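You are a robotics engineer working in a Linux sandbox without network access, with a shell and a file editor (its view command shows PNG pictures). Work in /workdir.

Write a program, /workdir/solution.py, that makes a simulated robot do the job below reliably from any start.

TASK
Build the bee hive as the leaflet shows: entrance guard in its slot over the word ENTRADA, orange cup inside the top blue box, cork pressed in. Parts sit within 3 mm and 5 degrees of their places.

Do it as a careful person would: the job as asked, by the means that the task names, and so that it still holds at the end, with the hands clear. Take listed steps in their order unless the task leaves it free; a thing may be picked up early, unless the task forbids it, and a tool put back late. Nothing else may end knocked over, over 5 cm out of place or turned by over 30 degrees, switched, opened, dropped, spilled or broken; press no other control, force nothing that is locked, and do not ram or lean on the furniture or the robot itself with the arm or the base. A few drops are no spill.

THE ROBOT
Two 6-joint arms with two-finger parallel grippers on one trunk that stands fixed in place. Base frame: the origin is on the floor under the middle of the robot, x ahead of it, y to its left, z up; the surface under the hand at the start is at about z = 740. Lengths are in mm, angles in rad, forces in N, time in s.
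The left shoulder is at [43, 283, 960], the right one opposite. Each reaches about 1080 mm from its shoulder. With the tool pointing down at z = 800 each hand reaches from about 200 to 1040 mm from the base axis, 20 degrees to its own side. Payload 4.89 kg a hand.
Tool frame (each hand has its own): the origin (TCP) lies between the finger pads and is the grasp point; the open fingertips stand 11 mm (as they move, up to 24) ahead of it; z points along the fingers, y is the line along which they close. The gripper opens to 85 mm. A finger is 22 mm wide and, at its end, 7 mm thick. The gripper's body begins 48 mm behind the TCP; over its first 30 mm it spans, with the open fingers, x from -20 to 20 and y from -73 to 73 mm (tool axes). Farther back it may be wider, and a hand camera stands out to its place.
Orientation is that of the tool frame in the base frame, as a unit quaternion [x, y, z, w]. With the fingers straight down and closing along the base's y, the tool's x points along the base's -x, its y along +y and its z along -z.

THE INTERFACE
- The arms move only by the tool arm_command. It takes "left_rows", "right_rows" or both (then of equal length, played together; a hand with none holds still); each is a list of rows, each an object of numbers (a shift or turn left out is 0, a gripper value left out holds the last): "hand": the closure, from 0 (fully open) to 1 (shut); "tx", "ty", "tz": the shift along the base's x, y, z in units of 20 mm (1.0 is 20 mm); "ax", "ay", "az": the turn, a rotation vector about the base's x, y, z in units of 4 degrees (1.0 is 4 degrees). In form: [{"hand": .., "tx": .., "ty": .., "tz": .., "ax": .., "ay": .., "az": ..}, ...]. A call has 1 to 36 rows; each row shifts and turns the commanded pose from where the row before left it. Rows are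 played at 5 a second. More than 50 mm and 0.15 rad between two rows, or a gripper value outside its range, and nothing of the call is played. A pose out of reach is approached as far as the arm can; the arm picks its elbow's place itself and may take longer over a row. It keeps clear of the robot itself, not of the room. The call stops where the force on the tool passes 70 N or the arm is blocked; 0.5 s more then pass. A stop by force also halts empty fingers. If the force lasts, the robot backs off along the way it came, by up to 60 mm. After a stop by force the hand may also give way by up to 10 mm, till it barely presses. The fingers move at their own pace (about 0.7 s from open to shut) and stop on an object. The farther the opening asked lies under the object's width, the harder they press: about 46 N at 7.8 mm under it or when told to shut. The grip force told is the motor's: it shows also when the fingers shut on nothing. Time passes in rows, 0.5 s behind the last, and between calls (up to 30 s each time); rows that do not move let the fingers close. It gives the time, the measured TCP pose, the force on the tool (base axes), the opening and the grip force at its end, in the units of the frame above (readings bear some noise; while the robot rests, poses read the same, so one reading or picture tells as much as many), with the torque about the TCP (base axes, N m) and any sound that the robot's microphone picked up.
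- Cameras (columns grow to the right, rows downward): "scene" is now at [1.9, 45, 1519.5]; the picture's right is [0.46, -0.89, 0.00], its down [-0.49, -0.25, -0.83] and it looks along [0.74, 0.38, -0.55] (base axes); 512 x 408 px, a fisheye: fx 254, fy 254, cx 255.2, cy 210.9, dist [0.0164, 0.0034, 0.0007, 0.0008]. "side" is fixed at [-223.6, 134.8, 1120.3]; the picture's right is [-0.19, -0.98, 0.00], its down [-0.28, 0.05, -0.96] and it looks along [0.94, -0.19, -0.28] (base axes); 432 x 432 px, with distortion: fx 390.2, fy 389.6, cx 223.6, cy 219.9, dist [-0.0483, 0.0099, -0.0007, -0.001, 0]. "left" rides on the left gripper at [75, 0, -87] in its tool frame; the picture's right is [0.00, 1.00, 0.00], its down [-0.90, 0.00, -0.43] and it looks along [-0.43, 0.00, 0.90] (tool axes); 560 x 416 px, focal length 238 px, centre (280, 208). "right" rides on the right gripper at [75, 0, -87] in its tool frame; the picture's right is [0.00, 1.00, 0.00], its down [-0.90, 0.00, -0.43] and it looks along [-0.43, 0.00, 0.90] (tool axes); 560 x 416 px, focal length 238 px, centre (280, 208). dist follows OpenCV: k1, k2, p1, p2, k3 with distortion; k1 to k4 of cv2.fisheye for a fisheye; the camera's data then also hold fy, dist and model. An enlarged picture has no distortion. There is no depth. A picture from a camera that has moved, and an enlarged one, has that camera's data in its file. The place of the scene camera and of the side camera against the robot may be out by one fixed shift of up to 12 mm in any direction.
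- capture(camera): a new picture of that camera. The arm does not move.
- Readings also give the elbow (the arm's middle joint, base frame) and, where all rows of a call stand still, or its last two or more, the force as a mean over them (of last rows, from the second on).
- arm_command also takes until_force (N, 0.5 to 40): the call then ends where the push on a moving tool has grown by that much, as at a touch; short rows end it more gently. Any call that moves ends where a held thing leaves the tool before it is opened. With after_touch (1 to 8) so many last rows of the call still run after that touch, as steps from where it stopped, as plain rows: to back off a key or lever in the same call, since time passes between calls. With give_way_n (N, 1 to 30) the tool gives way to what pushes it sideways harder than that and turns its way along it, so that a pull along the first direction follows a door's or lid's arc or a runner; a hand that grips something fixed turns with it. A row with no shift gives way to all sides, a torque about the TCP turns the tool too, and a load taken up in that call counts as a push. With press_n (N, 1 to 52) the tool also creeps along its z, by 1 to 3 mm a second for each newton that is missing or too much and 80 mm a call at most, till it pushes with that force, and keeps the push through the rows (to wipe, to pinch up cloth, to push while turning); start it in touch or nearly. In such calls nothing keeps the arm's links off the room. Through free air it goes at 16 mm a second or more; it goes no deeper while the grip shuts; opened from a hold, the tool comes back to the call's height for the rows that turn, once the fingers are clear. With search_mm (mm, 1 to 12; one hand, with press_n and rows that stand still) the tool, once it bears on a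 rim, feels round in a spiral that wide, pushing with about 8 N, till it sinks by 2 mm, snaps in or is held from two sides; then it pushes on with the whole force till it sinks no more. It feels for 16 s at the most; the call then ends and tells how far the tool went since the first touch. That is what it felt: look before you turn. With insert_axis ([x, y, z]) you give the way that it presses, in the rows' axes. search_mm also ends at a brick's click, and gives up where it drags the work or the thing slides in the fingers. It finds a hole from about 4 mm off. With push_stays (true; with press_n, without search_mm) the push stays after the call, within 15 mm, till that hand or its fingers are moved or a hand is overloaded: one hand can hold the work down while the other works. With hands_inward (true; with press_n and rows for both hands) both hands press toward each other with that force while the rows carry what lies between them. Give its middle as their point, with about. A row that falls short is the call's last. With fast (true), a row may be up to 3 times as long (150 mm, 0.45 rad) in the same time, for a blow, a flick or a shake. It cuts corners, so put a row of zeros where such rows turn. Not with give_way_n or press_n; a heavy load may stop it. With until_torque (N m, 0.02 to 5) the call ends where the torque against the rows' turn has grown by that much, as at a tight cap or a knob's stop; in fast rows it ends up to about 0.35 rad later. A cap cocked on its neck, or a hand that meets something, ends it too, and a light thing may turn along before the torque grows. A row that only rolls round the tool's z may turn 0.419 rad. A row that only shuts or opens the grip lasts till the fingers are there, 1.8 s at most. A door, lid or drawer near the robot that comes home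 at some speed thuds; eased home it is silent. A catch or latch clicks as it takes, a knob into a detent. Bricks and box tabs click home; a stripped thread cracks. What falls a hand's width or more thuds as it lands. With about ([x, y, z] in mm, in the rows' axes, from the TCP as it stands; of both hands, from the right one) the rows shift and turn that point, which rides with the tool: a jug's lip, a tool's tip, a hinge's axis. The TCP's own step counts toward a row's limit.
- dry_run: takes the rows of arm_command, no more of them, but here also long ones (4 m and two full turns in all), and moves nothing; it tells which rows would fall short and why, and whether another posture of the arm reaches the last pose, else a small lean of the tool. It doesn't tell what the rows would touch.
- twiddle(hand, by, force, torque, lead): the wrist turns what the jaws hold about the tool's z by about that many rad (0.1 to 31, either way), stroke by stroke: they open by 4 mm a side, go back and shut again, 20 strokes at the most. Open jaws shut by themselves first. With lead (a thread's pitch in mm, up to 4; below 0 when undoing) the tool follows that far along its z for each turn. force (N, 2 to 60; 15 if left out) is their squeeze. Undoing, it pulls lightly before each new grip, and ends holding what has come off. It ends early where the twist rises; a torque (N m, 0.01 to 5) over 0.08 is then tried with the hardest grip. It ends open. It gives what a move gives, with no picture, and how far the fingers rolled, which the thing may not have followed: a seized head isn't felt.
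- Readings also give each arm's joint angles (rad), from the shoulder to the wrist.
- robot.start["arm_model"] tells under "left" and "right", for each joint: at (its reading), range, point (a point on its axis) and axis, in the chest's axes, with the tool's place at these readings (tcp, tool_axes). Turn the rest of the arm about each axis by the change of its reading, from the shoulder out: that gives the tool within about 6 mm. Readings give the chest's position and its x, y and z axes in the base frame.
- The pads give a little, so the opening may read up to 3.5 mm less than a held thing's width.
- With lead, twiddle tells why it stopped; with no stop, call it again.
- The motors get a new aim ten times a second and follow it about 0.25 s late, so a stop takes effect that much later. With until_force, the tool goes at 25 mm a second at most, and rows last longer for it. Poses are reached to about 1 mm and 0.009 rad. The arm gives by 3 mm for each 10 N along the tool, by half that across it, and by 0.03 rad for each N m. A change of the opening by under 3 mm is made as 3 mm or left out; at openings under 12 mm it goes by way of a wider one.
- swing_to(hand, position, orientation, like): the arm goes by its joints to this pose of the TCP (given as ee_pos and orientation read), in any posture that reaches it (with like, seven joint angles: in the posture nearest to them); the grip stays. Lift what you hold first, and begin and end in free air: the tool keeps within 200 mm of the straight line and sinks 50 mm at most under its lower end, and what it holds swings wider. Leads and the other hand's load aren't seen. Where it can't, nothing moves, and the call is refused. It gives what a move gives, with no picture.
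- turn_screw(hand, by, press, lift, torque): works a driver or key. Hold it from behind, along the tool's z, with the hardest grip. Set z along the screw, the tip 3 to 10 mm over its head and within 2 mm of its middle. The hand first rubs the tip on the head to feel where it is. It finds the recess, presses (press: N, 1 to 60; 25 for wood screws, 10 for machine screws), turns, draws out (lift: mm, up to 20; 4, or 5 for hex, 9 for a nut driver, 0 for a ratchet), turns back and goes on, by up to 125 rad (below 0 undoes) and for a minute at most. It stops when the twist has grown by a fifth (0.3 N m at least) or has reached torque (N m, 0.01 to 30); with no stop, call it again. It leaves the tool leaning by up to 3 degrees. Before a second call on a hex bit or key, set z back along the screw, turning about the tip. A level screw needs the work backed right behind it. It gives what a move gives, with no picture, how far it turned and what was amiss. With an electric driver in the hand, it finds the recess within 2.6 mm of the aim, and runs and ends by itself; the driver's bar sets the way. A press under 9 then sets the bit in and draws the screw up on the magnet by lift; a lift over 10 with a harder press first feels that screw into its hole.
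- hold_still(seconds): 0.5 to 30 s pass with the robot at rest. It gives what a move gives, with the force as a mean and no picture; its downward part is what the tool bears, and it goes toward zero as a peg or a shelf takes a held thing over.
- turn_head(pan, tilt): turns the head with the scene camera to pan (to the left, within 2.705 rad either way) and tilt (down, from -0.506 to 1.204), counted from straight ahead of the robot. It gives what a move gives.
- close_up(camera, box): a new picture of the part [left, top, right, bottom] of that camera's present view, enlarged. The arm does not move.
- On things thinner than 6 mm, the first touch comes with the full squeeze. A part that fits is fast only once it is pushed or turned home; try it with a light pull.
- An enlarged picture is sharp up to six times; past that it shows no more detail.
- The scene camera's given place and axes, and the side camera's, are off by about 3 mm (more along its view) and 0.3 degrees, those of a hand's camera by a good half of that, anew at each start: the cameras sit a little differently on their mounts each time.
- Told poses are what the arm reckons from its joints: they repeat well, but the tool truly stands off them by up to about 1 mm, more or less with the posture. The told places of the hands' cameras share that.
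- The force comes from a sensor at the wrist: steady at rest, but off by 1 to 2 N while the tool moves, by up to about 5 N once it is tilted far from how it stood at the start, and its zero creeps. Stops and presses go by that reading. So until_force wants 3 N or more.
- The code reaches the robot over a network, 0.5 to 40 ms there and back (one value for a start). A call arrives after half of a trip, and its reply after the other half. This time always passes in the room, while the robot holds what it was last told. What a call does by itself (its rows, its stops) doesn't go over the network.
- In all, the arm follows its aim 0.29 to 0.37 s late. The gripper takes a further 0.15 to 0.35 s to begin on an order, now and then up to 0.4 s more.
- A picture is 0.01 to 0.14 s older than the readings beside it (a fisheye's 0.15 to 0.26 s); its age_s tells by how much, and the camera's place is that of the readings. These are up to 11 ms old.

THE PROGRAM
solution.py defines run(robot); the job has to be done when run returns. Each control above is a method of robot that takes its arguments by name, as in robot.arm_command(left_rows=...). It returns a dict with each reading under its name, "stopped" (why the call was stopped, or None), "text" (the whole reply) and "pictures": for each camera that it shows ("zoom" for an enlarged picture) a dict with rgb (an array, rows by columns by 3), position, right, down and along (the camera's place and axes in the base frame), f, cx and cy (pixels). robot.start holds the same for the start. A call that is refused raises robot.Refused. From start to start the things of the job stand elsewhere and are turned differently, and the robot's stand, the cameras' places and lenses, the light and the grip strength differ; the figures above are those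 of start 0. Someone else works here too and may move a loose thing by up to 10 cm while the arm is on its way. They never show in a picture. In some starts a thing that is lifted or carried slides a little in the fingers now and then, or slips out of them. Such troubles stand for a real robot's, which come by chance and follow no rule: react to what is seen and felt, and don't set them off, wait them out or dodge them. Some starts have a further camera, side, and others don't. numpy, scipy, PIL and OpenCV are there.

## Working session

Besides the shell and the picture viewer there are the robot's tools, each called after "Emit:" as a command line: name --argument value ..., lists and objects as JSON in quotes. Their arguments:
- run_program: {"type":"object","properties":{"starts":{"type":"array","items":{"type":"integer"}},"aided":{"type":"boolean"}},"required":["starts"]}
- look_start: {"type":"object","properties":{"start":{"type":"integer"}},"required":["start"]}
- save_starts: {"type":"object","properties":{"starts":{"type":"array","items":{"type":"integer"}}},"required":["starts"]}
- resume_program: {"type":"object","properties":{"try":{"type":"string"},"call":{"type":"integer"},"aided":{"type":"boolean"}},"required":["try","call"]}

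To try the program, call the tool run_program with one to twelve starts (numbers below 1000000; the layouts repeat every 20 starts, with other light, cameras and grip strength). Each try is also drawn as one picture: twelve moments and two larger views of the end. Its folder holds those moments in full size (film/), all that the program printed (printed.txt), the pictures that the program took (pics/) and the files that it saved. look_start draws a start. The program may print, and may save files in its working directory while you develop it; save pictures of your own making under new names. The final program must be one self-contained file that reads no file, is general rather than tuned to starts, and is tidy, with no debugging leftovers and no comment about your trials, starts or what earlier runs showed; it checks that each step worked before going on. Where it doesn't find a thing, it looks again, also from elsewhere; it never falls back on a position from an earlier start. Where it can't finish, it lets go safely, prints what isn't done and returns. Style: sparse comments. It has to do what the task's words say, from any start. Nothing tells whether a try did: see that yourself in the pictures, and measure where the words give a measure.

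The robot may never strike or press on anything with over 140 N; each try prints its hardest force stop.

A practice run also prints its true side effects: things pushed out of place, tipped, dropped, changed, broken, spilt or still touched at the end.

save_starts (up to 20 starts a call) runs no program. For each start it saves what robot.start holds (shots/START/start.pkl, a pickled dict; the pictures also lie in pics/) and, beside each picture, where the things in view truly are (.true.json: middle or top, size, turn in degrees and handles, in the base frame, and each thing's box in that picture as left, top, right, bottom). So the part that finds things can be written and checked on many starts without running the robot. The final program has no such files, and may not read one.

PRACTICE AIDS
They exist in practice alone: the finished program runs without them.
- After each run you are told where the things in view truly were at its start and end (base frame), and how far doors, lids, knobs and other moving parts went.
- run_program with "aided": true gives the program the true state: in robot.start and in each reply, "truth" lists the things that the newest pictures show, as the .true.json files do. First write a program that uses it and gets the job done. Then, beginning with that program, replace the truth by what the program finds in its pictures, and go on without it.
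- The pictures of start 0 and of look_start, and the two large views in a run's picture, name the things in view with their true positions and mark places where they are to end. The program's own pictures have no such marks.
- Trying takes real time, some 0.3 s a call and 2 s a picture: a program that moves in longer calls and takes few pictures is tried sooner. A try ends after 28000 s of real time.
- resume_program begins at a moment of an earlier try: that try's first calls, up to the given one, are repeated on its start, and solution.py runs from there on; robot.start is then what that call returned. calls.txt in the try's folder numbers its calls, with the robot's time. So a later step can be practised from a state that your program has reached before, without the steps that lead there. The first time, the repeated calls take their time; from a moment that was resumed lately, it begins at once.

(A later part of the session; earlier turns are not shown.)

```bash
cd /workdir && cat src/40_arm.py src/50_hand.py src/60_world.py
```

```text
# ---------------------------------------------------------------- kinematics

class Arm:
    """Closed-form kinematics of one arm, elbow up, in its own six angles."""

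    def __init__(self, start, hand):
        model = start["arm_model"][hand]
        point, axis = np.array(model["point"]), np.array(model["axis"])
        self.root = point[0] + start["chest position"]
        across = unit(axis[1])
        flat = point - np.outer(point @ across, across)
        self.upper, self.fore = np.linalg.norm(flat[3] - flat[1]), np.linalg.norm(flat[4] - flat[3])
        self.offset = (point[6] - point[0]) @ across
        self.fore_offset = (point[4] - point[0]) @ across
        self.wrist = abs((point[6] - point[5]) @ axis[5])
        self.tool = abs((np.array(model["tcp"]) - point[5]) @ axis[6])
        self.roll_limit = model["range"][6][1] - 0.07

    def solve(self, pose):
        """Angles for a tool pose and the reach to spare in mm (below 0: out of reach)."""
        along = pose[:3, 2]
        centre = pose[:3, 3] - self.tool * along - self.root
        swing = math.atan2(centre[1], centre[0]) - math.asin(self.offset / max(math.hypot(*centre[:2]), 250))
        out = np.array([math.cos(swing), math.sin(swing), 0])
        across = np.array([-out[1], out[0], 0])
        pitch = math.atan2(along @ out, -along[2])
        link = out * math.cos(pitch) + Z * math.sin(pitch)
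        r, h = (centre - self.wrist * link) @ out, (centre - self.wrist * link)[2]
        span = math.hypot(r, h)
        bend = math.acos(np.clip((span ** 2 - self.upper ** 2 - self.fore ** 2) / (2 * self.upper * self.fore), -1, 1))
        rise = math.atan2(h, r) + math.atan2(self.fore * math.sin(bend), self.upper + self.fore * math.cos(bend))
        lean = math.asin(np.clip(along @ across, -1, 1))
        roll = math.atan2(pose[:3, 1] @ link, -pose[:3, 0] @ link)
        spare = min(self.upper + self.fore - span, span - 240, 500 * (self.roll_limit - abs(roll)),
                    500 * (1.15 - abs(lean)), 500 * (1.35 - abs(pitch)))
        return np.array([swing, rise, bend, pitch, lean, roll]), spare

    def place(self, angles):
        """Tool pose, and the arm's links as spheres (x, y, z, radius)."""
        swing, rise, bend, pitch, lean, roll = angles
        out = np.array([math.cos(swing), math.sin(swing), 0])
        across = np.array([-out[1], out[0], 0])

        def ray(angle):
            return out * math.cos(angle) + Z * math.sin(angle)

        elbow = self.root + self.upper * ray(rise) + self.fore_offset * across
        first = elbow + self.fore * ray(rise - bend)
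        second = first + (self.offset - self.fore_offset) * across
        link = ray(pitch)
        along = ray(pitch - math.pi / 2) * math.cos(lean) + across * math.sin(lean)
        x = -link * math.cos(roll) - np.cross(along, link) * math.sin(roll)
        third = second + self.wrist * link
        pose = frame(third + self.tool * along, np.c_[x, np.cross(along, x), along])
        beyond = unit(first - second)
        links = np.vstack([np.linspace(elbow, first, 8), np.linspace(first + 20 * beyond, second, 4),
                           np.linspace(second - 20 * link, third, 4)])
        return pose, balls(links, 48)


DOWN = frame(rotation=np.diag([-1.0, 1.0, -1.0]))
OPEN = 85.0
HOUSING = np.vstack([balls(itertools.product([-10, 10], [-22, -7, 7, 22], [-60]), 12),
                     balls(itertools.product([0], [-18, 0, 18], [-73]), 20),
                     balls(itertools.product([0], [-40, -20, 0, 20, 40], [-92]), 20),
                     balls(itertools.product([0], [0], range(-112, -311, -33)), 40),
                     balls([(-42, 0, -102)], 17)])
CAMERA = np.vstack([balls([(80, 0, -99)], 22), balls([(52, 0, -104)], 16)])


def fingertip(opening):
    """How far the fingertips stand ahead of the TCP."""
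    return math.sqrt(57.15 ** 2 - (opening / 2 - 4.9) ** 2) - 32.3


def pads(opening):
    half, tip = opening / 2, fingertip(opening)
    return np.vstack([balls(itertools.product([-7.8, -2.6, 2.6, 7.8], [-half - 3.5, half + 3.5], [tip - 3.3]), 3.5),
                      balls(itertools.product([-4.5, 4.5], [-half - 7, half + 7], tip - np.array([12, 21, 30])), 7)])


def knuckles(opening):
    half, tip = opening / 2, fingertip(opening)
    outer = np.linspace((0, half + 22, tip - 48), (0, 52 + 0.1 * opening, -64 - 0.3 * opening), 4)
    inner = np.linspace((0, half + 9, tip - 43), (0, 14, -58), 4)
    one = np.vstack([balls(outer + k * 4 * X, 11) for k in (-1, 1)] + [balls(inner + k * 11 * X, 8) for k in (-1, 1)]
                    + [balls([(0, half + 12, tip - 42)], 11)])
    return np.vstack([one, one * [1, -1, 1, 1]])


# ---------------------------------------------------------------- one hand

class Trouble(Exception):
    """A step went wrong in a way that calls for a fresh look."""


class Hand:
    def __init__(self, robot, readings, name):
        self.robot, self.readings, self.name = robot, readings, name
        self.arm = Arm(readings, name)
        self.lens = {key: value for key, value in readings["pictures"][name].items() if key != "rgb"}
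        self.mount = inverse(self.pose) @ camera_pose(self.lens)
        self.correction = LEVEL
        self.park = frame((420, 470 if name == "left" else -470, 1090)) @ DOWN
        self.load = self.hold = self.width = None

    @property
    def pose(self):
        return frame(self.readings[self.name + "_ee_pos"],
                     Rotation.from_quat(self.readings[self.name + "_orientation"]).as_matrix())

    @property
    def force(self):
        return np.array(self.readings[self.name + "_ft_force"])

    @property
    def opening(self):
        return float(np.clip(self.readings[self.name + "_finger_gap"], 0, OPEN))

    def grips(self, width):
        return width - 4 < self.opening < width + 2.5 and self.readings[self.name + "_grip_force"] > 4

    def command(self, rows, **options):
        """Plays rows; tells whether they ran to their end."""
        reply = self.robot.arm_command(**{self.name + "_rows": rows}, **options)
        self.readings.update(reply)
        self.readings["snapped"] |= "snap" in str(reply.get("heard"))
        if reply["stopped"] and "as much as was asked" not in reply["stopped"]: trace("STOP", self.name, reply["stopped"][:110], self.force, self.pose[:3, 3], reply["time"])  #D
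        return not reply["stopped"]

    def follow(self, poses, step=40.0, **options):
        rows, at = [], self.pose
        for pose in poses:
            distance, angle = difference(at, pose)
            count = max(1, math.ceil(distance / step), math.ceil(angle / 7.5))
            change = np.r_[(pose[:3, 3] - at[:3, 3]) / 20, np.degrees(turn_vector(pose[:3, :3] @ at[:3, :3].T)) / 4]
            rows += [dict(zip(("tx", "ty", "tz", "ax", "ay", "az"), (change / count).tolist()))] * count
            at = pose
        return all(self.command(rows[k:k + 36], **options) for k in range(0, len(rows), 36))

    def rise(self, height, step=12.0):
        return self.follow([shifted(self.pose, height * Z)], step)

    def set_opening(self, opening):
        self.command([{"hand": float(np.clip(1 - opening / OPEN, 0, 1))}] * 3)

    def let_go(self, opening):
        self.set_opening(opening)
        self.load = None

    def in_the_way(self, tool):
        return moved(tool, np.vstack([pads(self.opening), knuckles(self.opening), HOUSING[:11]]))

    def preview(self, tool):
        """The view that the camera would have, without its picture."""
        view = View(self.lens, spheres=self.in_the_way(tool))
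        view.pose = tool @ self.mount @ self.correction
        return view

    def look(self, point=None, radius=None):
        """A picture, enlarged round a point if one is given, and the tool's pose for it."""
        if point is None:
            picture = self.robot.capture(camera=self.name)["pictures"][self.name]
        else:
            view = self.preview(self.pose)
            half = np.minimum(max(radius * view.scale(point), 40) * view.size / view.size[1], view.size / 2)
            middle = np.clip(view.project(point), half, view.size - half)
            box = [round(float(edge)) for edge in (*(middle - half), *(middle + half))]
            picture = self.robot.close_up(camera=self.name, box=box)["pictures"]["zoom"]
        tool = camera_pose(picture) @ inverse(self.mount)
        view = View(picture, self.correction, self.in_the_way(tool))
        view.tool = tool
        if self.load:
            self.load.pose = tool @ self.hold
        return view


# ---------------------------------------------------------------- what stands where

class Thing:
    def __init__(self, shape):
        self.shape, self.pose = shape, None
        self.placed = self.lost = self.fallen = self.front_seen = False
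        self.not_at, self.vetted, self.seen_by = [], LEVEL, None

    @property
    def middle(self):
        return carry(self.pose, self.shape.middle)


class World:
    def __init__(self):
        self.level = 740.0
        self.things = [Thing(shape) for shape in (YELLOW, GREEN, BLUE, BLUE, LID, BASE, LEAFLET, BLOCK, CUP, CORK, GUARD)]
        self.posts, self.ground, self.brink = [], np.zeros((0, 3)), np.zeros((0, 2))
        self.head_error = np.zeros(3)

    def all(self, shape):
        return [thing for thing in self.things if thing.shape is shape]

    def one(self, shape):
        return self.all(shape)[0]

    @property
    def centre(self):
        """The middle of the work: the base, or the table ahead of the robot till the base is found."""
        base = self.one(BASE)
        return np.array([750.0, 0, self.level]) if base.pose is None else base.pose[:3, 3]

    def placed(self, *without):
        return [(t.shape, t.pose) for t in self.things if t.pose is not None and t not in without]

    def solids(self, *without):
        return Solids(self.placed(*without))

    def find(self, thing, views):
        """Searches pictures of the whole table for a thing."""
        if thing.shape is LEAFLET:
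            thing.pose = find_leaflet(views, self.centre)
            return
        others = self.solids(thing)
        rise = 2 if self.head_error.any() else 5
        fits = [fit for view in views for fallen in {False, thing.fallen}
                for fit in search(view, thing.shape, others, self.level, self.centre, 640, rise, 2, fallen)
                if all(np.linalg.norm(fit.pose[:3, 3] - spot) > 30 for spot in thing.not_at)]
        fit = max(fits, key=lambda f: f.merit * f.colour, default=None)
        thing.front_seen = bool(fit) and fit.rails > 5
        trace("find", thing.shape.name, fit)  #D
        thing.pose = fit and fit.pose

    def move_base(self, pose):
        """Takes a better measure of the base; the first one also shows the error of the head camera."""
        base = self.one(BASE)
        if not self.head_error.any():
            self.head_error = pose[:3, 3] - base.pose[:3, 3]
            for thing in self.things:
                if thing.pose is not None:
                    thing.pose = self.on_table(thing.shape, shifted(thing.pose, self.head_error * [1, 1, thing.shape is not LEAFLET]))
        base.pose = pose

    def on_table(self, shape, pose):
        rest = max(shape.rests, key=lambda r: r[2, :3] @ pose[2, :3])
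        return shifted(pose, Z * (self.level + rest[2, 3] - pose[2, 3]))

    def slack(self, shape, pose):
        """How far off a pose may be: more where the thing does not simply lie on the table."""
        tilt = min(angle_between(rest[2, :3], pose[2, :3]) for rest in shape.rests)
        flat = tilt < (6 if shape is CUP and shape.rolls(pose) else 2) and abs(shape.lowest(pose) - self.level) < 3.5
        return flat_slack(shape, pose, 0.8) if flat else FREE_SLACK / 2

    def inland(self, point):
        """How far a point is from the table's edge and from unknown things."""
        return np.linalg.norm(self.brink - point[:2], axis=1).min(initial=500)

    def map_table(self, views):
        """Notes where the table is free, and where something unknown stands on it."""
        cell, offsets = 10.0, np.arange(-700, 701, 10.0)
        base = self.one(BASE).pose[:3, 3]
        points = np.dstack([*np.meshgrid(base[0] + offsets, base[1] + offsets), np.full((len(offsets),) * 2, self.level)])
        bare, seen = np.zeros((2, *points.shape[:2]), bool)
        for view in views:
            colours = sample(view.colours, view.project(points))
            bare |= view.in_frame(points) & (np.linalg.norm(colours[..., :2], axis=2) < 0.11) & (colours[..., 2] > -0.7)
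            seen |= view.in_frame(points)
        known, solids = np.zeros_like(bare), self.solids()
        for row, line in zip(known, points):
            row[:] = solids.hide(line + Z, views[0].eye, 7.0)

        def morph(mask, operation, size):
            disc = cv2.getStructuringElement(cv2.MORPH_ELLIPSE, (2 * round(size / cell / 2) + 1,) * 2)
            return cv2.morphologyEx(mask.astype(np.uint8), operation, disc) > 0

        free = morph(bare | known, cv2.MORPH_OPEN, 20)
        unknown = morph(morph(free, cv2.MORPH_CLOSE, 140) & seen & ~free, cv2.MORPH_OPEN, 20)
        self.posts = [(POST, frame(point)) for point in points[::2, ::2][unknown[::2, ::2]]]
        free = morph(free, cv2.MORPH_CLOSE, 20) & ~unknown
        self.brink = points[morph(free, cv2.MORPH_DILATE, 20) & ~free][:, :2]
        self.ground = points[::3, ::3][morph(free, cv2.MORPH_ERODE, 100)[::3, ::3]]
```

```bash
cd /workdir && cat src/70_plan.py
```

```text
# ---------------------------------------------------------------- grasps

class Grasp:
    """The tool in a part's frame, given by the point between the shut fingertips."""

    def __init__(self, tips, rotation, width, opening, squeeze, cost=0.0):
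        self.pose = self.entry = frame(tips) @ rotation @ frame(-Z * fingertip(width))
        self.width, self.opening, self.squeeze, self.cost = width, opening, squeeze, cost


def corner_dip(tilt):
    return 11 * abs(math.sin(math.radians(tilt)))


def wall_grasps(shape):
    for quarter, flip, tilt in itertools.product(range(4), (0, 180), (0, -12, 12, -24, 24, -36, 36, -48, 48)):
        side = turn(Z, 90 * quarter)
        tips = carry(side, (0, -(OUTER + INNER) / 2, shape.height - 25 + corner_dip(tilt)))
        yield Grasp(tips, side @ turn(Z, flip) @ DOWN @ turn(Y, tilt), OUTER - INNER, 40, 0)


def floor_grasps(shape):
    """For a box that lies upside down: one finger in the hole of its floor, the other outside."""
    floor = next(solid for solid in shape.solids if solid.bore)
    for quarter, flip, tilt in itertools.product(range(4), (0, 180), (-40, -30, -20, 20, 30, 40)):
        slope, side = math.radians(tilt), turn(Z, 90 * quarter)
        across = 11 / math.cos(slope) + floor.half[2] * abs(math.tan(slope))
        inside = math.sqrt(max(floor.bore ** 2 - across ** 2, 0))
        rotation = side @ turn(Y, tilt) @ turn(Z, flip)
        tips = carry(side, (0, (OUTER + inside) / 2, floor.half[2])) + 15 * rotation[:3, 2]
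        yield Grasp(tips, rotation, OUTER - inside - 2, OUTER - inside + 12, 0, 1)


def slot_grasps():
    """For a blue box that lies upside down: one fingertip hooks aslant into a slot of its floor."""
    for side, flip in itertools.product((90, -90), (0, 180)):
        grasp = Grasp(carry(turn(Z, side), (0, 48.5, 10)), turn(Z, side) @ turn(X, 22) @ turn(Z, flip), 28, 36, 0, 1)
        grasp.entry = turn(Z, side) @ frame((0, 49.1, 10)) @ turn(X, 25) @ turn(Z, flip) @ frame(-Z * fingertip(36))
        yield grasp


def rim_grasps():
    """For a lid that lies upside down: one finger goes aslant under its rim and prises it up."""
    for end, flip in itertools.product((0, 180), (0, 180)):
        grasp = Grasp(carry(turn(Z, end), (0, 49, 15.3)), turn(Z, end) @ turn(X, 90) @ turn(Z, flip), 15.4, 42, 0, 1)
        grasp.entry = turn(Z, end) @ frame((0, 44.5, 13.2)) @ turn(X, 58) @ turn(Z, flip) @ frame(-Z * fingertip(42))
        yield grasp


def cleat_grasps():
    for x, flip, tilt in itertools.product((-44, 44), (90, -90), (0, -10, 10, -20, 20, -35, 35, -50, 50)):
        yield Grasp((x, 0, 24.5 + corner_dip(tilt)), turn(Z, flip) @ DOWN @ turn(Y, tilt), 16, 38, 0)


def round_grasps(height, past, width, squeeze):
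    for yaw, tilt in itertools.product(range(0, 360, 15), (0, 15, 30, 45, 60, 90, 120, 135, 150, 180)):
        for sign in (1, -1) if 0 < tilt < 180 else (1,):
            rotation = turn(Z, yaw) @ DOWN @ turn(Y, sign * tilt)
            reach = past if tilt % 90 == 0 else past - 0.55 * corner_dip(min(tilt % 90, 45))
            yield Grasp(height * Z + reach * rotation[:3, 2], rotation, width, width + 15, squeeze)


def lying_grasps(shape, heights, past, width, squeeze):
    """For a round part that lies close to something: near one of its ends, or from end to end."""
    for yaw, sign in itertools.product(range(0, 360, 15), (1, -1)):
        rotation = turn(Z, yaw) @ DOWN @ turn(Y, sign * 90)
        tips = past * rotation[:3, 2]
        for height in heights:
            yield Grasp(height * Z + tips, rotation, width, width + 8, squeeze, 3)
        rotation = rotation @ turn(Z, 90)
        for aside in (-4, 0, 4) if shape is CORK else (0,):
            yield Grasp(shape.middle + tips + aside * rotation[:3, 0], rotation, shape.height - 0.6,
                        shape.height + 9, shape.height - width + squeeze, 3 + abs(aside) / 4)


def guard_grasps():
    for flip, tilt in itertools.product((90, -90), (-20, -10, 0, 10, 19, 28, 38, 50)):
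        yield Grasp((0, -2.5, 30.5), turn(X, -tilt) @ turn(Z, flip) @ DOWN, 40, 56, 36, 0.8 * (flip > 0))
    for flip, tilt in itertools.product((90, -90), (-32, -42)):
        yield Grasp((0, 0.3 - corner_dip(90 + tilt), 33), turn(X, -tilt) @ turn(Z, flip) @ DOWN, 40, 54, 36, 2)
    yield from edge_grasps((70, 90, 110), (0,), 14, 3)
    for flip, roll in itertools.product((0, 180), np.arange(0, 360, 22.5)):
        rotation = turn(Y, roll) @ turn(Z, flip) @ DOWN
        yield Grasp(20 * Z - 12.5 * rotation[:3, 2], rotation, 4, 18, 0, 3)


def edge_grasps(tilts, shifts, play, cost):
    """By two edges of the guard's plate, whichever way up it is."""
    for flip, quarter, tilt, shift in itertools.product((90, -90), range(4), tilts, shifts):
        side = turn(Y, 90 * quarter)
        rotation, width = side @ turn(X, -tilt) @ turn(Z, flip) @ DOWN, 44 if quarter % 2 else 40
        yield Grasp(22 * Z + shift * side[:3, 2] + 4 * rotation[:3, 2], rotation, width, width + play, width - 4, cost)


def spout_grasps(clearance, opening, cost):
    ways = [(0, 45), (0, 60), *itertools.product(range(0, 360, 30), (0, 25))]
    for flip, (roll, tilt) in itertools.product((90, -90), ways):
        rotation = turn(Y, roll) @ turn(X, 90 - tilt) @ turn(Z, flip) @ DOWN
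        dip = corner_dip(tilt)
        yield Grasp(18 * Z + carry(turn(Y, roll), (0, -2 - clearance - dip, -0.6 * dip)), rotation, 11, opening, 6, cost)


def fitting(shape, *families):
    """The grasps that keep the open gripper off the part itself."""
    def room(grasp):
        spheres = np.vstack([pads(grasp.opening), knuckles(grasp.opening), HOUSING, CAMERA])
        return own_solids(shape).gaps(moved(grasp.entry, spheres)).min()

    return [grasp for grasp in itertools.chain(*families) if room(grasp) > 2]


GRASPS = {shape: fitting(shape, wall_grasps(shape)) for shape in (YELLOW, GREEN, BLUE)}
GRASPS.update({LID: fitting(LID, cleat_grasps()), GUARD: fitting(GUARD, guard_grasps(), spout_grasps(4.6, 21, 2)),
               CUP: fitting(CUP, round_grasps(16, 7, 36, 33)), CORK: fitting(CORK, round_grasps(18.5, 6, 24, 16))})
SPARE_GRASPS = {GUARD: fitting(GUARD, edge_grasps(range(-45, 136, 15), (0, 10, 17), 6, 5), spout_grasps(8, 17, 4)),
                CUP: fitting(CUP, lying_grasps(CUP, (3, 23), 7, 36, 33)),
                CORK: fitting(CORK, lying_grasps(CORK, (6, 12, 18.5, 25, 31), 6, 24, 16)), LID: fitting(LID, rim_grasps())}
SPARE_GRASPS.update({shape: fitting(shape, floor_grasps(shape)) for shape in (YELLOW, GREEN)} | {BLUE: list(slot_grasps())})


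# ---------------------------------------------------------------- planning

LOOSE_HEIGHT = 62.0


@functools.cache
def body(opening):
    """The gripper's spheres with their safety margins, and the room that each would like beyond."""
    groups = ((pads(opening), 1, 6), (knuckles(opening), 3, 14), (HOUSING, 6, 25), (CAMERA, 6, 25))
    return (np.vstack([spheres + [0, 0, 0, margin] for spheres, margin, _ in groups]),
            np.concatenate([np.full(len(spheres), wish) for spheres, _, wish in groups]))


def laden(hand):
    """The spheres of a gripper and its load."""
    own = body(hand.opening)[0]
    return np.vstack([own, balls(carry(hand.hold, hand.load.shape.points[::2]), 3)]) if hand.load else own


def lean(pose):
    return angle_between(pose[:3, 2], -Z)


class Plan:
    def __init__(self, cost, hand, grasp, goal, drop):
        self.cost, self.hand, self.grasp, self.goal, self.drop = cost, hand, grasp, goal, drop
        self.start = self.later = None

    @property
    def total(self):
        return self.cost + 2 * self.later


class Planner:
    """Judges poses and paths of a hand among the given things."""

    def __init__(self, world, placed):
        self.level, self.solids = world.level, Solids(placed)
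        self.unknown, self.inland, self.known = Solids(world.posts), world.inland, {}

    def gaps(self, spheres):
        return np.minimum(self.solids.gaps(spheres), spheres[:, 2] - spheres[:, 3] - self.level)

    @staticmethod
    def spheres(hand, angles, own):
        pose, links = hand.arm.place(angles)
        return np.vstack([moved(pose, own), links + [0, 0, 0, 12]])

    def strain(self, hand, pose, opening):
        """How awkward a pose is; infinite where it is out of reach or touches something."""
        if lean(pose) > 62:
            return np.inf
        angles, spare = hand.arm.solve(pose)
        if spare < 3:
            return np.inf
        own, wish = body(opening)
        spheres = self.spheres(hand, angles, own)
        gaps = self.gaps(spheres)
        if gaps.min() < 0:
            return np.inf
        cramped = 1 - min(1.0, (gaps[:len(own)] / wish).min(), gaps[len(own):].min() / 40)
        unknown = max(0.0, 1 - self.unknown.gaps(spheres, 30).min() / 30)
        return (3 * cramped ** 2 + 3 * min(unknown, 2) ** 2 + 2 * max(0, 1 - spare / 60) ** 2 + (lean(pose) / 35) ** 2
                + (angles[0] / 1.2) ** 2 + (angles[5] / 3) ** 2 / 2 + max(0, 1 - (hand.arm.roll_limit - abs(angles[5])) / 0.5))

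    def line(self, hand, a, b, own):
        """Gaps of each sphere at steps along a straight move, or None out of reach."""
        count = max(1, math.ceil(difference(a, b)[0] / 14))
        solved = [hand.arm.solve(between(a, b, k / count)) for k in range(count + 1)]
        if min(spare for _, spare in solved[1:]) < 2:
            return None
        return self.gaps(np.vstack([self.spheres(hand, angles, own) for angles, _ in solved])).reshape(count + 1, -1)

    def can_move(self, hand, a, b, opening):
        gaps = self.line(hand, a, b, body(opening)[0])
        return gaps is not None and gaps.min() >= 0

    def over(self, shape, pose, tool, opening):
        """A tool pose lifted till the fingers are clear of a part and of all loose things."""
        height = max(carry(pose, shape.points)[:, 2].max() + 22, self.level + LOOSE_HEIGHT + 10)
        return shifted(tool, Z * max(0, height - carry(tool, pads(opening)[:, :3])[:, 2].min()))

    def way_out(self, hand, shape, pose, tool, opening):
        """Poses that lead the open fingers off a part and over it: straight up, or first back along the fingers."""
        part, fingers = Solids([(shape, pose)]), np.vstack([pads(opening), knuckles(opening)])
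        for back in (0, 12, 24, 40):
            near = tool @ frame(-back * Z)
            over = self.over(shape, pose, near, opening)
            passed = np.vstack([moved(between(near, over, share), fingers) for share in np.linspace(0.05, 1, 20)])
            if (part.gaps(passed, 5).min() > 1.5 and self.can_move(hand, near, over, opening)
                    and self.can_move(hand, tool, near, opening)):
                return [near] * bool(back) + [over]
        return None

    def way_in(self, hand, thing, grasp):
        key = thing.pose.tobytes(), hand, grasp
            pose = thing.pose @ grasp.entry
            way = self.way_out(hand, thing.shape, thing.pose, pose, grasp.opening)
            self.known[key] = way and self.can_reach(hand, way[-1], grasp.opening) and [*way[::-1], pose]

    def holds(self, hands, thing):
        """The hands and grasps that have room at a thing, with their costs."""
        key = thing.pose.tobytes()
            holds = []
            for grasps in GRASPS, SPARE_GRASPS:
                if all(cost > 3 for cost, _, _ in holds):
                    holds += [(grasp.cost + self.strain(hand, thing.pose @ grasp.entry, grasp.opening), hand, grasp)
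                              for hand, grasp in itertools.product(hands, grasps.get(thing.shape, ()))]
            self.known[key] = [hold for hold in holds if hold[0] < np.inf]

    def transfer(self, hands, thing, goals, most_drop=0.0):
        """The best hand, grasp and goal for moving a thing."""
        options, known = [], {}
        for (cost, hand, grasp), goal in itertools.product(self.holds(hands, thing), goals):
            pose = goal @ grasp.pose
            key = hand, grasp.opening, np.rint(pose[:3] * [50, 50, 50, 2] + 0.01).astype(int).tobytes()
            if key not in known:
                known[key] = self.release(hand, pose, grasp, most_drop)
            if known[key][0] < np.inf:
                options.append(Plan(cost + known[key][0], hand, grasp, goal, known[key][1]))
        for plan in sorted(options, key=lambda p: p.cost)[:200]:
            end = shifted(plan.goal, plan.drop * Z)
            way = self.way_in(plan.hand, thing, plan.grasp)
            if way and self.way_out(plan.hand, thing.shape, end, end @ plan.grasp.pose, plan.grasp.opening):
                plan.start = way[0]
                return plan
        return None

    def release(self, hand, pose, grasp, most_drop):
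        """The lowest height over a pose, up to most_drop, at which the hand has room, with its strain."""
        if not most_drop:
            return self.strain(hand, pose, grasp.opening), 0.0
        strain = self.strain(hand, shifted(pose, (most_drop + 4) * Z), grasp.opening)
        for drop in np.arange(0, most_drop + 0.1) if strain < np.inf else ():
            if all(self.strain(hand, shifted(pose, drop * Z), w) < np.inf for w in (grasp.width, grasp.opening)):
                return strain + (drop / 16) ** 2, drop
        return np.inf, 0.0

    def drags(self, thing):
        """Shifts along which a part could slide into the open, the best first."""
        shape, found = thing.shape, []
        tight = min(self.solids.room_for(shape, shifted(thing.pose, 3 * Z)), 0.5) - 1
        for yaw in range(0, 360, 15):
            for distance in range(8, 90, 8):
                shift = distance * turn(Z, yaw)[:3, 0]
                pose = shifted(thing.pose, shift + 3 * Z)
                if (self.solids.room_for(shape, pose) < tight or self.inland(pose[:3, 3]) < 50
                        or self.solids.sink(carry(pose, shape.points), self.level).min() > 28):
                    break
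                rolling = np.linalg.norm(np.cross(pose[:3, 2], shift)) * shape.rolls(pose)
                room = self.solids.gaps(balls(thing.middle + shift + np.outer((15, 40), Z), 0), 55).sum()
                found.append((distance / 5 + 2 * max(0, rolling - 14) - room, shift))
        return [shift for _, shift in sorted(found, key=lambda f: f[0]) if np.linalg.norm(shift) > 15]

    def drag(self, hands, thing):
        """A hand, its pose with the shut fingertips on top of a part, and a shift that draws the part along."""
        sky = (thing.middle + 50 * Z)[None]
        top = sky[0] - Z * Solids([(thing.shape, thing.pose)]).sink(sky, self.level)[0]
        touches = []
        for hand, yaw, tilt, roll in itertools.product(hands, range(0, 360, 30), range(0, 61, 12), range(0, 360, 90)):
            rotation = turn(Z, yaw) @ turn(Y, -tilt) @ turn(Z, roll) @ DOWN
            tip = np.r_[np.sign(rotation[2, :2].round(3)) * (-9, -5), fingertip(0)]
            pose = frame(top) @ rotation @ frame(-tip)
            touches.append((self.strain(hand, shifted(pose, 3 * Z), 0), hand, pose))
        touches = [(hand, pose) for strain, hand, pose in sorted(touches, key=lambda t: t[0])[:30]
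                   if strain < np.inf and self.can_reach(hand, self.over(thing.shape, thing.pose, pose, 0), 0)]
        for shift, (hand, pose) in itertools.product(self.drags(thing)[:30], touches):
            low, high = shifted(pose, 3 * Z), self.over(thing.shape, thing.pose, pose, 0)
            corners = high, low, shifted(low, shift), shifted(high, shift)
            if all(self.can_move(hand, a, b, 0) for a, b in zip(corners, corners[1:])):
                return hand, pose, shift
        return None

    def leads(self, hand, a, b, own):
        """Whether a straight move is free, or at least comes no nearer to what it starts beside."""
        gaps = self.line(hand, a, b, own)
        return gaps is not None and (gaps >= np.minimum(gaps[0] - 1.5, 0)).all()

    def exits(self, hand, pose, own):
        """Poses over this one that a straight move reaches, with the way's length."""
        inward = unit((hand.arm.root - pose[:3, 3]) * [1, 1, 0])
        found = [(0.0, pose)]
        for rise in (25, 55, 100, 160, 230, 310):
            for pull in (0, 0.25 * rise, 0.6 * rise, 1.2 * rise):
                via = shifted(pose, rise * Z + pull * inward)
                if self.leads(hand, pose, via, own):
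                    found.append((rise + pull, via))
                    break
        return found

    def sidesteps(self, hand, pose, own):
        """Ways out of a narrow place: a little up, and then aside to where there is most room."""
        found = []
        for (rise, up), yaw, distance in itertools.product(self.exits(hand, pose, own)[:3], range(0, 360, 15), (100, 190)):
            via = shifted(up, distance * turn(Z, yaw)[:3, 0])
            angles, spare = hand.arm.solve(via)
            if spare > 2 and self.is_free(hand, [angles], own, 4, False) and self.leads(hand, up, via, own):
                room = self.solids.gaps(self.spheres(hand, angles, own), 40).min() + min(spare, 80) / 2
                found.append((rise / 5 + distance / 20 - room, [pose, up, via] if rise else [pose, via]))
        return [way for _, way in sorted(found, key=lambda f: f[0])[:2]]

    def sweep(self, hand, start, goal, own):
        """Legs that lead up from start, over by the joints and down to goal."""
        pairs = sorted(itertools.product(self.exits(hand, start, own), self.exits(hand, goal, own)),
                       key=lambda pair: pair[0][0] + pair[1][0])
        for wary, room in ((True, 14), (True, 4), (False, 4)):
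            for (out, a), (back, b) in pairs:
                first, last = hand.arm.solve(a)[0], hand.arm.solve(b)[0]
                count = max(1, math.ceil(np.abs((last - first) * [1000, 900, 700, 350, 350, 150]).max() / 20))
                path = np.linspace(first, last, count + 1)
                if all(self.is_free(hand, path[k::4], own, room, wary) for k in range(min(4, len(path)))):
                    over = [hand.arm.place(angles)[0] for angles in path[2:-1:2]] + [b]
                    return [[a]] * bool(out) + [over] + [[goal]] * bool(back)
        return None

    def route(self, hand, goal, start=None, own=None):
        """Legs of a free path, each a list of poses; high enough to pass over any loose part."""
        start, own = (hand.pose, laden(hand)) if start is None else (start, own)
        legs = self.sweep(hand, start, goal, own)
        if legs is not None:
            return legs
        for out, back in itertools.product(*([[pose]] + self.sidesteps(hand, pose, own) for pose in (start, goal))):
            legs = len(out + back) > 2 and self.sweep(hand, out[-1], back[-1], own)
            if legs:
                return [[pose] for pose in out[1:]] + legs + [[pose] for pose in back[-2::-1]]
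        return None

    def can_reach(self, hand, pose, opening):
        return self.route(hand, pose, hand.park, body(opening)[0]) is not None

    def lifts(self, hand, goal):
        """Ways that lead from low beside a high goal up and across to it."""
        own, ways = laden(hand), []
        sink = moved(goal, own)[:, 2].min() - self.level - LOOSE_HEIGHT - 10
        for yaw in range(0, 360, 30) if sink > 30 else ():
            free = []
            for distance in range(90, 250, 30):
                high = shifted(goal, distance * turn(Z, yaw)[:3, 0])
                low = shifted(high, -sink * Z)
                up = self.line(hand, high, low, own)
                if up is not None and up.min() > 14 and self.unknown.gaps(moved(low, own)).min() > 5:
                    across = self.line(hand, goal, high, own)
                    free += [[low, high, goal]] * (across is not None and bool(across.min() > 4))
            ways += free[:3:2]
        return ways

    def hazard(self, hand, poses):
        """The harm that a fall could do along a path: more from high up, near the brink and behind the hive."""
        shape = hand.load.shape
        middles = [carry(pose @ hand.hold, shape.middle) for pose in poses]
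        points = np.vstack([np.linspace(a, b, 1 + round(np.linalg.norm(b - a) / 5))[1:] for a, b in zip(middles, middles[1:])])
        brink = np.maximum(0, (270 if shape.round else 150) - np.array([self.inland(point) for point in points])) / 60
        behind = np.maximum(0, points[:, 0] - middles[-1][0]) / 40
        return ((points[:, 2] - self.level) / 100) ** 2 @ (1 + brink + behind)

    def delivery(self, hand, goal):
        """Legs of the path on which a load comes to a goal most safely."""
        routes = [(self.route(hand, way[0]), way[1:]) for way in [[goal], *self.lifts(hand, goal)]]
        return min((legs + [rest] for legs, rest in routes if legs), default=None,
                   key=lambda legs: self.hazard(hand, [hand.pose, *itertools.chain(*legs)]))

    def is_free(self, hand, path, own, room, wary):
        spheres = np.vstack([self.spheres(hand, angles, own) for angles in path])
        return ((spheres[:, 2] - spheres[:, 3]).min() > self.level + LOOSE_HEIGHT - 2
                and self.solids.gaps(spheres, room + 1).min() > room
                and not (wary and self.unknown.gaps(spheres, room + 1).min() < room))

    def vantages(self, hands, thing, others, rotations=None, distances=(1.0,)):
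        """Poses from which a hand camera sees a thing well, the best first."""
        reach = 60 + 0.8 * thing.shape.radius
        found = []
        for hand in hands:
            spots = [(35, 0, reach * distance) for distance in distances]
            if hand.load:
                spots = itertools.product((20, 65, 110), (0, -70, 70, -130, 130), (reach * 0.75, reach * 1.1, reach * 1.5))
            turns = rotations or [turn(Z, yaw) @ turn(Y, -tilt) @ DOWN
                                  for yaw in range(0, 360, 30) for tilt in (0, 20, 40)]
            for rotation, spot in itertools.product(turns, spots):
                pose = frame(thing.middle) @ frame(rotation=rotation[:3, :3]) @ frame(-np.array(spot))
                strain = self.strain(hand, pose, hand.opening)
                solids = Solids(others + ([(hand.load.shape, pose @ hand.hold)] if hand.load else []))
                if strain == np.inf or (hand.load and self.gaps(balls(
                        carry(pose @ hand.hold, hand.load.shape.points), 20)).min() < 0):
                    continue
                view = hand.preview(pose)
                in_sight = view.edges(thing.shape, thing.pose, solids)[4]
                distance = np.linalg.norm(view.eye - thing.middle)
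                turned = difference(pose, rotations[0])[1] if rotations else 0
                found.append((0.5 * strain + 6 * (1 - in_sight) + distance / 100 + turned / 30, hand, pose))
        return [(hand, pose) for _, hand, pose in sorted(found, key=lambda f: f[0])]
```

```bash
cd /workdir && sed -n 1,390p src/80_job.py
```

```text
# ---------------------------------------------------------------- the job

EASY, TRIES = 3.5, 8
HELD_SLACK = np.array([5, 0.6, 5, 1.5, 6, 1.5])
NUDGES = ((0, 0), (0, 0.9), (1.1, 0), (-1.1, 0), (0, -1.1), (0, 1.9), (1.6, 1.6), (-1.6, 1.6), (-1.6, -1.6), (1.6, -1.6))


class Step:
    """A part, the thing that takes it, its place there, and how far over that place it is last measured."""

    def __init__(self, thing, parent, place, over, most_drop=0.0):
        self.thing, self.parent, self.place = thing, parent, frame(place)
        self.over, self.most_drop, self.tries, self.put_aside = over, most_drop, 0, False


def misfit(shape, pose, goal):
    """How far a part is from a place, in mm and in degrees, whichever of its twins is nearest."""
    distance = np.linalg.norm(carry(pose, shape.middle) - carry(goal, shape.middle))
    if shape.round:
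        return distance, angle_between(pose[:3, 2], goal[:3, 2])
    return distance, min(difference(pose, goal @ twin)[1] for twin in shape.twins)


class Job:
    def __init__(self, robot):
        self.robot, self.readings = robot, dict(robot.start, snapped=False)
        self.hands = [Hand(robot, self.readings, name) for name in HANDS]
        self.mishaps = (Trouble, robot.Refused, ValueError, cv2.error)
        self.world, self.current, self.doubtful = World(), None, []
        self.base, self.axis_for, self.brown = self.world.one(BASE), {}, {}
        yellow, green, lid = (self.world.one(shape) for shape in (YELLOW, GREEN, LID))
        blue, top_blue = self.world.all(BLUE)
        self.steps = [Step(yellow, self.base, (0, 0, 24), 13),
                      Step(self.world.one(GUARD), yellow, (0, -64.6, 12), 46, 18),
                      Step(green, yellow, (0, 0.6, 45), 14),
                      Step(blue, green, (0, 0, 45), 13),
                      Step(top_blue, blue, (0, 0, 35), 13),
                      Step(self.world.one(CUP), top_blue, (0, 0, 5), 13),
                      Step(lid, top_blue, (0, 0, 35), 13),
                      Step(self.world.one(CORK), lid, (0, 0, 13), 15)]

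    # ------------------------------------------------------------ moving

    def planner(self, *without):
        return Planner(self.world, self.world.placed(*without) + self.doubtful)

    def travel(self, hand, goal, finder=Planner.route):
        for other in self.hands:
            if other is not hand and goal is not hand.park:
                self.park(other)
        legs = finder(self.planner(hand.load), hand, goal)
        if legs is None:
            raise Trouble("no free path")
        if not all(hand.follow(leg) for leg in legs):
            raise Trouble("stopped on the way")
        if difference(hand.pose, goal)[0] > 6:
            raise Trouble("the hand fell short")

    def reach(self, hand, goal, opening):
        """Goes to a pose and an opening, with the fingers no wider than that on the way."""
        if opening < hand.opening:
            hand.set_opening(opening)
        self.travel(hand, goal)
        if opening > hand.opening + 1:
            hand.set_opening(opening)

    def bring(self, hand, goal):
        self.travel(hand, goal, Planner.delivery)

    def park(self, hand):
        if difference(hand.pose, hand.park)[0] > 10:
            self.travel(hand, hand.park)

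    def visit(self, vantages):
        """Goes to the first of some vantages that a path leads to."""
        for hand, pose in vantages[:8]:
            if self.planner(hand.load).route(hand, pose) is not None:
                self.travel(hand, pose)
                return hand
        raise Trouble("no place to look from")

    # ------------------------------------------------------------ seeing

    def balanced(self, camera, view):
        if camera not in self.brown:
            self.brown[camera] = view.table_colour(self.world.centre)
        return view.balance(self.brown[camera])

    def look(self, hand, point=None, radius=None):
        return self.balanced(hand.name, hand.look(point, radius))

    def head_views(self, pans, tilt):
        views = []
        for pan in pans:
            self.readings.update(self.robot.turn_head(pan=pan, tilt=tilt))
            picture = self.robot.close_up(camera="scene", box=[166, 121, 346, 301])["pictures"]["zoom"]
            correction = frame(camera_pose(picture)[:3, :3].T @ self.world.head_error)
            views.append(self.balanced("scene", View(picture, correction)))
        return views

    def survey(self, things):
        for hand in self.hands:
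            self.park(hand)
        views = []
        for pans, tilt in (((0, 0.42, -0.42), 0.78), ((0.2, 0.75, -0.2, -0.75), 0.9)):
            views += self.head_views(pans, tilt)
            for thing in things:
                if thing.pose is None:
                    self.world.find(thing, views)
            if all(thing.pose is not None for thing in things):
                break
        return views

    def sightings(self, view, thing, span, guess=None):
        """Fits of a loose thing in a picture, round its place or round a guess, the best first."""
        shape, others, level = thing.shape, self.world.solids(thing), self.world.level
        fits = [best_reading(view, refine(view, shape, pose, others, self.world.slack(shape, pose), reach), others)
                for pose, reach in ([(thing.pose, 12)] if guess is None else [(thing.pose, 4), (guess, 4)])]
        distance, angle = misfit(shape, fits[0].pose, thing.pose)
        fits[0].expected = not thing.lost and distance < 3 and angle < 8
        if guess is not None or not fits[0].certain:
            middle = carry(thing.pose if guess is None else guess, shape.middle)
            fits += search(view, shape, others, level, middle, span)
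            if thing.fallen and not any(fit.certain for fit in fits):
                fits += search(view, shape, others, level, middle, span, fallen=True)
        for fit in fits if shape.small else ():
            fit.possible &= is_borne(shape, fit.pose, others, level, 8)
        fits.sort(key=lambda f: -f.merit)
        trace("spot", shape.name, fits[0], thing.pose, view=view)  #D
        return fits

    def accept(self, view, thing, fit):
        thing.front_seen = fit.rails > 5 or (thing.front_seen and difference(thing.pose, fit.pose)[1] < 30)
        slack = self.world.slack(thing.shape, fit.pose)
        thing.pose = refine(view, thing.shape, fit.pose, self.world.solids(thing), slack, 2).pose
        if thing.shape.small:
            self.world.posts = [(shape, pose) for shape, pose in self.world.posts if difference(pose, thing.pose)[0] > 50]

    def examine(self, hand, thing, span):
        """Finds a thing in a wide picture; a small one is then told for certain in an enlarged one."""
        wide, tried = self.look(hand), []
        if thing.fallen:
            self.review(wide, thing)
        for fit in self.sightings(wide, thing, span):
            view, middle = wide, carry(fit.pose, thing.shape.middle)
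            if thing.shape.small:
                if len(tried) > 2 or not wide.in_frame(middle) or any(np.linalg.norm(middle - spot) < 20 for spot in tried):
                    continue
                tried.append(middle)
                view = self.look(hand, middle, 65)
                fit = self.sightings(view, thing, 0, fit.pose)[0]
            if fit.sure:
                self.accept(view, thing, fit)
                thing.lost = False
                self.review(wide, thing)
                return True
        thing.lost = True
        return False

    def review(self, view, *without):
        """Keeps up with the other loose things that a picture shows."""
        for thing in self.world.things:
            if thing.placed or thing.shape in (BASE, LEAFLET) or thing in without or thing.pose is None:
                continue
            in_sight = view.edges(thing.shape, thing.pose, self.world.solids(thing))[4]
            if in_sight > 0.8 and view.scale(thing.middle) > 0.65:
                fit = self.sightings(view, thing, 120)[0]
                moved_off = np.linalg.norm(carry(fit.pose, thing.shape.middle) - thing.middle) > 10
                if fit.certain and (moved_off or not thing.shape.small):
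                    self.accept(view, thing, fit)
                    thing.lost = thing.shape.small

    def measure_fixed(self, hand, view, thing, reach):
        """Takes a better measure of a part of the hive; one that is plainly not there has to be set again."""
        slack = np.array([4, 4, 1.5, 0.15, 0.15, 3])
        fit = refine(view, thing.shape, thing.pose, self.world.solids(thing), slack, reach)
        trace("fixed", thing.shape.name, fit, thing.pose, view=view)  #D
        if fit.sure or fit.crisp:
            thing.pose, thing.seen_by = fit.pose, hand
        elif fit.in_sight > 0.45 and fit.edge < 0.55:
            thing.placed, thing.lost, thing.fallen = False, True, True
            raise Trouble(f"the {thing.shape.name} is not where it was")

    def measure_parent(self, step, plan):
        """Measures what takes a part with the hand that will bring it, held much as it will be then."""
        hand, parent = plan.hand, step.parent
        turns = [plan.goal @ plan.grasp.pose @ turn(X, a) @ turn(Y, b)
                 for a, b in itertools.product((0, -18, 18), repeat=2)]
        vantages = self.planner(hand.load).vantages([hand], parent, self.world.placed(parent, hand.load), turns, (0.6, 0.9))
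        if vantages:
            self.visit(vantages)
            self.measure_fixed(hand, self.look(hand, parent.middle, 115), parent, 8)

    def measure_base(self, hand, yaw, distance, first):
        """Fits the base in a picture taken with the hand so turned and so far off; gives both."""
        placed = self.world.placed(self.base)
        others, ahead = Solids(placed), heading(self.base.middle - hand.arm.root)
        turns = [turn(Z, ahead + yaw + more) @ turn(Y, -tilt) @ turn(X, side) @ DOWN
                 for more in (0, -15, 15) for tilt, side in ((0, 0), (15, 0), (0, 15), (0, -15))]
        self.visit(self.planner().vantages([hand], self.base, placed, turns, (distance,)))
        view = self.look(hand) if first else self.look(hand, self.base.middle, 125)
        fit = Fit(view, BASE, upright(self.base.pose), others)
        if first:
            fit = match_near(view, BASE, np.r_[self.base.pose[:2, 3], self.world.level], others, 40, rise=3) or fit
        fit = refine(view, BASE, fit.pose, others, np.array([5, 5, 5, 0.05, 0.05, 2]), 6)
        trace("calibrate", hand.name, fit, self.base.pose, view=view)  #D
        return view, fit

    def calibrate(self, hand):
        """Finds how a hand's camera sits on its mount, from several views of the base."""
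        seen = []
        for yaw, distance in ((0, 1.8), (0, 0.8), (-75, 0.8), (75, 0.8)):
            with contextlib.suppress(Trouble):
                view, fit = self.measure_base(hand, yaw, distance, not seen)
                if fit.sure:
                    seen.append((view.pose, inverse(view.pose) @ fit.pose))
                    self.world.move_base(fit.pose)
        if not seen:
            return

        def unpack(v):
            return frame(v[:3], spin(v[3:6])), frame(v[6:9]) @ turn(Z, v[9])

        def residuals(v):
            correction, base = unpack(v)
            errors = [inverse(base) @ camera @ correction @ found for camera, found in seen]
            return np.concatenate([np.r_[e[:3, 3] / 0.35, turn_vector(e[:3, :3]) / (0.01, 0.01, 0.003)] for e in errors]
                                  + [v[:3] / (1.5, 1.5, 2.5), v[3:6] / 0.003, [(v[8] - self.world.level) / 0.5]])

        guess = np.r_[np.zeros(6), self.base.pose[:3, 3], heading(self.base.pose[:3, 0])]
        answer = least_squares(residuals, guess)
        hand.correction, base = unpack(answer.x)
        trace("camera", hand.name, answer.x[:3], np.degrees(answer.x[3:6]), answer.x[6:], "cost", answer.cost)  #D
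        self.world.move_base(base)
        self.base.seen_by, self.axis_for[hand] = hand, base[:3, 3]

    def seek(self, thing):
        """Looks for a thing that is not where it was thought to be, and keeps clear of that place meanwhile."""
        last = thing.pose
        self.doubtful = [] if last is None else [(thing.shape, last)]
        try:
            thing.lost = not self.look_for(thing)
        finally:
            self.doubtful = []
            if thing.lost:
                thing.pose = last
        if thing.lost:
            raise Trouble("it is nowhere to be seen")

    def look_for(self, thing):
        """Looks nearby, then from the head, then all over the table."""
        if thing.pose is not None and self.look_round(thing, 3):
            return True
        thing.not_at, thing.lost = [], True
        for _ in range(3):
            thing.pose = None
            self.survey([thing])
            if thing.pose is not None:
                thing.not_at.append(thing.pose[:3, 3])
                if self.look_round(thing, 2):
                    return True
            thing.fallen = True
        for across, along in itertools.product((0, 230, -230, 430, -430), (-110, 110)):
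            thing.pose = frame(carry(self.base.pose, (across, along, 0)))
            if self.look_round(thing, 1):
                return True
        return False

    def look_round(self, thing, count):
        distance = 210 / (60 + 0.8 * thing.shape.radius)
        vantages = self.planner(thing).vantages(self.hands, thing, self.world.placed(thing), distances=(distance,))
        for _ in range(count):
            try:
                hand = self.visit(vantages)
            except Trouble:
                return False
            if self.examine(hand, thing, 200) and (thing.front_seen or thing.shape is not YELLOW):
                return True
            vantages = [(h, pose) for h, pose in vantages if angle_between(pose[:3, 0], hand.pose[:3, 0]) > 70]
        return False

    def measure_held(self, hand):
        """Measures how the load sits in the fingers; gives the picture."""
        thing, shape = hand.load, hand.load.shape
        if not hand.grips(hand.width):
            raise Trouble("it has left the fingers")
        view = self.look(hand, carry(hand.pose @ hand.hold, shape.middle), max(60, 1.2 * shape.radius))
        others, axes = self.world.solids(thing), view.tool[:3, :3]
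        fit = refine(view, shape, thing.pose, others, HELD_SLACK, 4, axes)
        if not fit.crisp:
            pivot = frame(Z * (fingertip(hand.width) - 7))
            starts = [view.tool @ frame((x, 0, z)) @ pivot @ turn(Y, angle) @ inverse(pivot) @ hand.hold
                      for x in (-6, 0, 6) for z in (0, 6) for angle in (-30, -15, 0, 15, 30)]
            fits = [refine(view, shape, start, others, HELD_SLACK, 7, axes) for start in starts]
            fit = max([fit] + fits, key=lambda f: f.evidence + 3 * (f is fit))
        trace("held", shape.name, fit, thing.pose, view=view, axes=axes)  #D
        if fit.edge < 0.6:
            raise Trouble("it cannot be made out in the fingers")
        thing.pose, hand.hold = fit.pose, inverse(view.tool) @ fit.pose
        return view

    # ------------------------------------------------------------ choosing

    def ideal(self, step):
        """A part's place if everything under it sat exactly in the middle."""
        below = next((s for s in self.steps if s.thing is step.parent), None)
        place = frame(step.place[:3, 3] * [1, step.thing.shape is GUARD, 1])
        return (self.ideal(below) if below else self.base.pose) @ place

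    def goal(self, step):
        if not step.parent.placed and step.parent is not self.base:
            return self.ideal(step)
        parent = min((step.parent.pose @ twin for twin in step.parent.shape.twins),
                     key=lambda pose: difference(pose, self.base.pose)[1])
        return parent @ step.place

    def plan_step(self, step, planner):
        goals = [self.goal(step) @ twin for twin in step.thing.shape.twins]
        return planner.transfer(self.hands, step.thing, goals, step.most_drop)

    def planner_at(self, step):
        """A planner for the room as it will be when a step's turn comes."""
        before = [s for s in self.steps[:self.steps.index(step)] if not s.thing.placed]
        return Planner(self.world, self.world.placed(step.thing, *[s.thing for s in before])
                       + [(s.thing.shape, self.ideal(s)) for s in before])

    def free_spots(self, thing, hand):
        """Places on the table with room round them and in easy reach, the best first."""
        ground, radius = self.world.ground, thing.shape.radius
        room = self.world.solids(thing).gaps(balls(ground + 10 * Z, radius), 80)
        hive = np.linalg.norm(ground - self.base.pose[:3, 3], axis=1)
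        inland = np.array([self.world.inland(point) for point in ground])
        reach = np.linalg.norm((ground - hand.arm.root)[:, :2], axis=1)
        cost = -room / 25 + np.abs(reach - 600) / 150 + np.maximum(0, 220 - hive) / 40 + np.maximum(0, hive - 350) / 100
        cost += np.maximum(0, 130 - inland) / 50 + np.linalg.norm(ground - thing.middle, axis=1) / 600
        spots = []
        for k in np.argsort(cost):
            if room[k] > 12 and hive[k] < 520 and all(np.linalg.norm(ground[k] - spot) > 75 for spot in spots):
                spots.append(ground[k])
        return spots[:12]

    def plan_staging(self, step, rest):
        """A move to a free spot of the table, and a way of resting there, from which the step is easier."""
        thing, shape, start = step.thing, step.thing.shape, step.thing.pose
        now, then, plans = self.planner(thing), self.planner_at(step), []

        def poses(spot, rest):
            yaws = [0] if shape.round and rest is shape.rests[0] else range(0, 360, 30)
            return [frame(spot) @ turn(Z, yaw) @ rest for yaw in yaws]

        def later_cost(spot):
            direct = self.plan_step(step, then)
            cost = direct.cost if direct else np.inf
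            if cost > EASY and rest is not shape.rests[0]:
                again = now.transfer(self.hands, thing, poses(spot, shape.rests[0]))
                cost = min(cost, again.cost + 1 if again else np.inf)
            return cost

        holds = now.holds(self.hands, thing)
        for count, spot in enumerate(self.free_spots(thing, min(holds, key=lambda h: h[0])[1]) if holds else ()):
            for staged in poses(spot, rest):
                plan = now.transfer(self.hands, thing, [staged @ twin for twin in shape.twins])
                if plan:
                    thing.pose = staged
                    plan.later, thing.pose = later_cost(spot), start
                    plans.append(plan)
            if any(plan.total < 3.5 + 1.5 * count for plan in plans) or (count > 5 and not plans):
                break
        return min((plan for plan in plans if plan.later < np.inf), key=lambda plan: plan.total, default=None)

    def choose(self, step):
        """The plan for a step's part: straight to its place, or first to a better spot."""
        shape = step.thing.shape
        plan = self.plan_step(step, self.planner_at(step))
        if plan and plan.cost < EASY and not (shape.round and lean(plan.goal @ plan.grasp.pose) > 20):
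            return plan
        for rest in shape.rests + shape.sides:
            staging = self.plan_staging(step, rest)
            if staging and (plan is None or staging.later < plan.cost - 1):
                return staging
            if plan:
                break
        return plan

    # ------------------------------------------------------------ handling

    def pick(self, step, aside=False):
        thing, measured_by = step.thing, None
```

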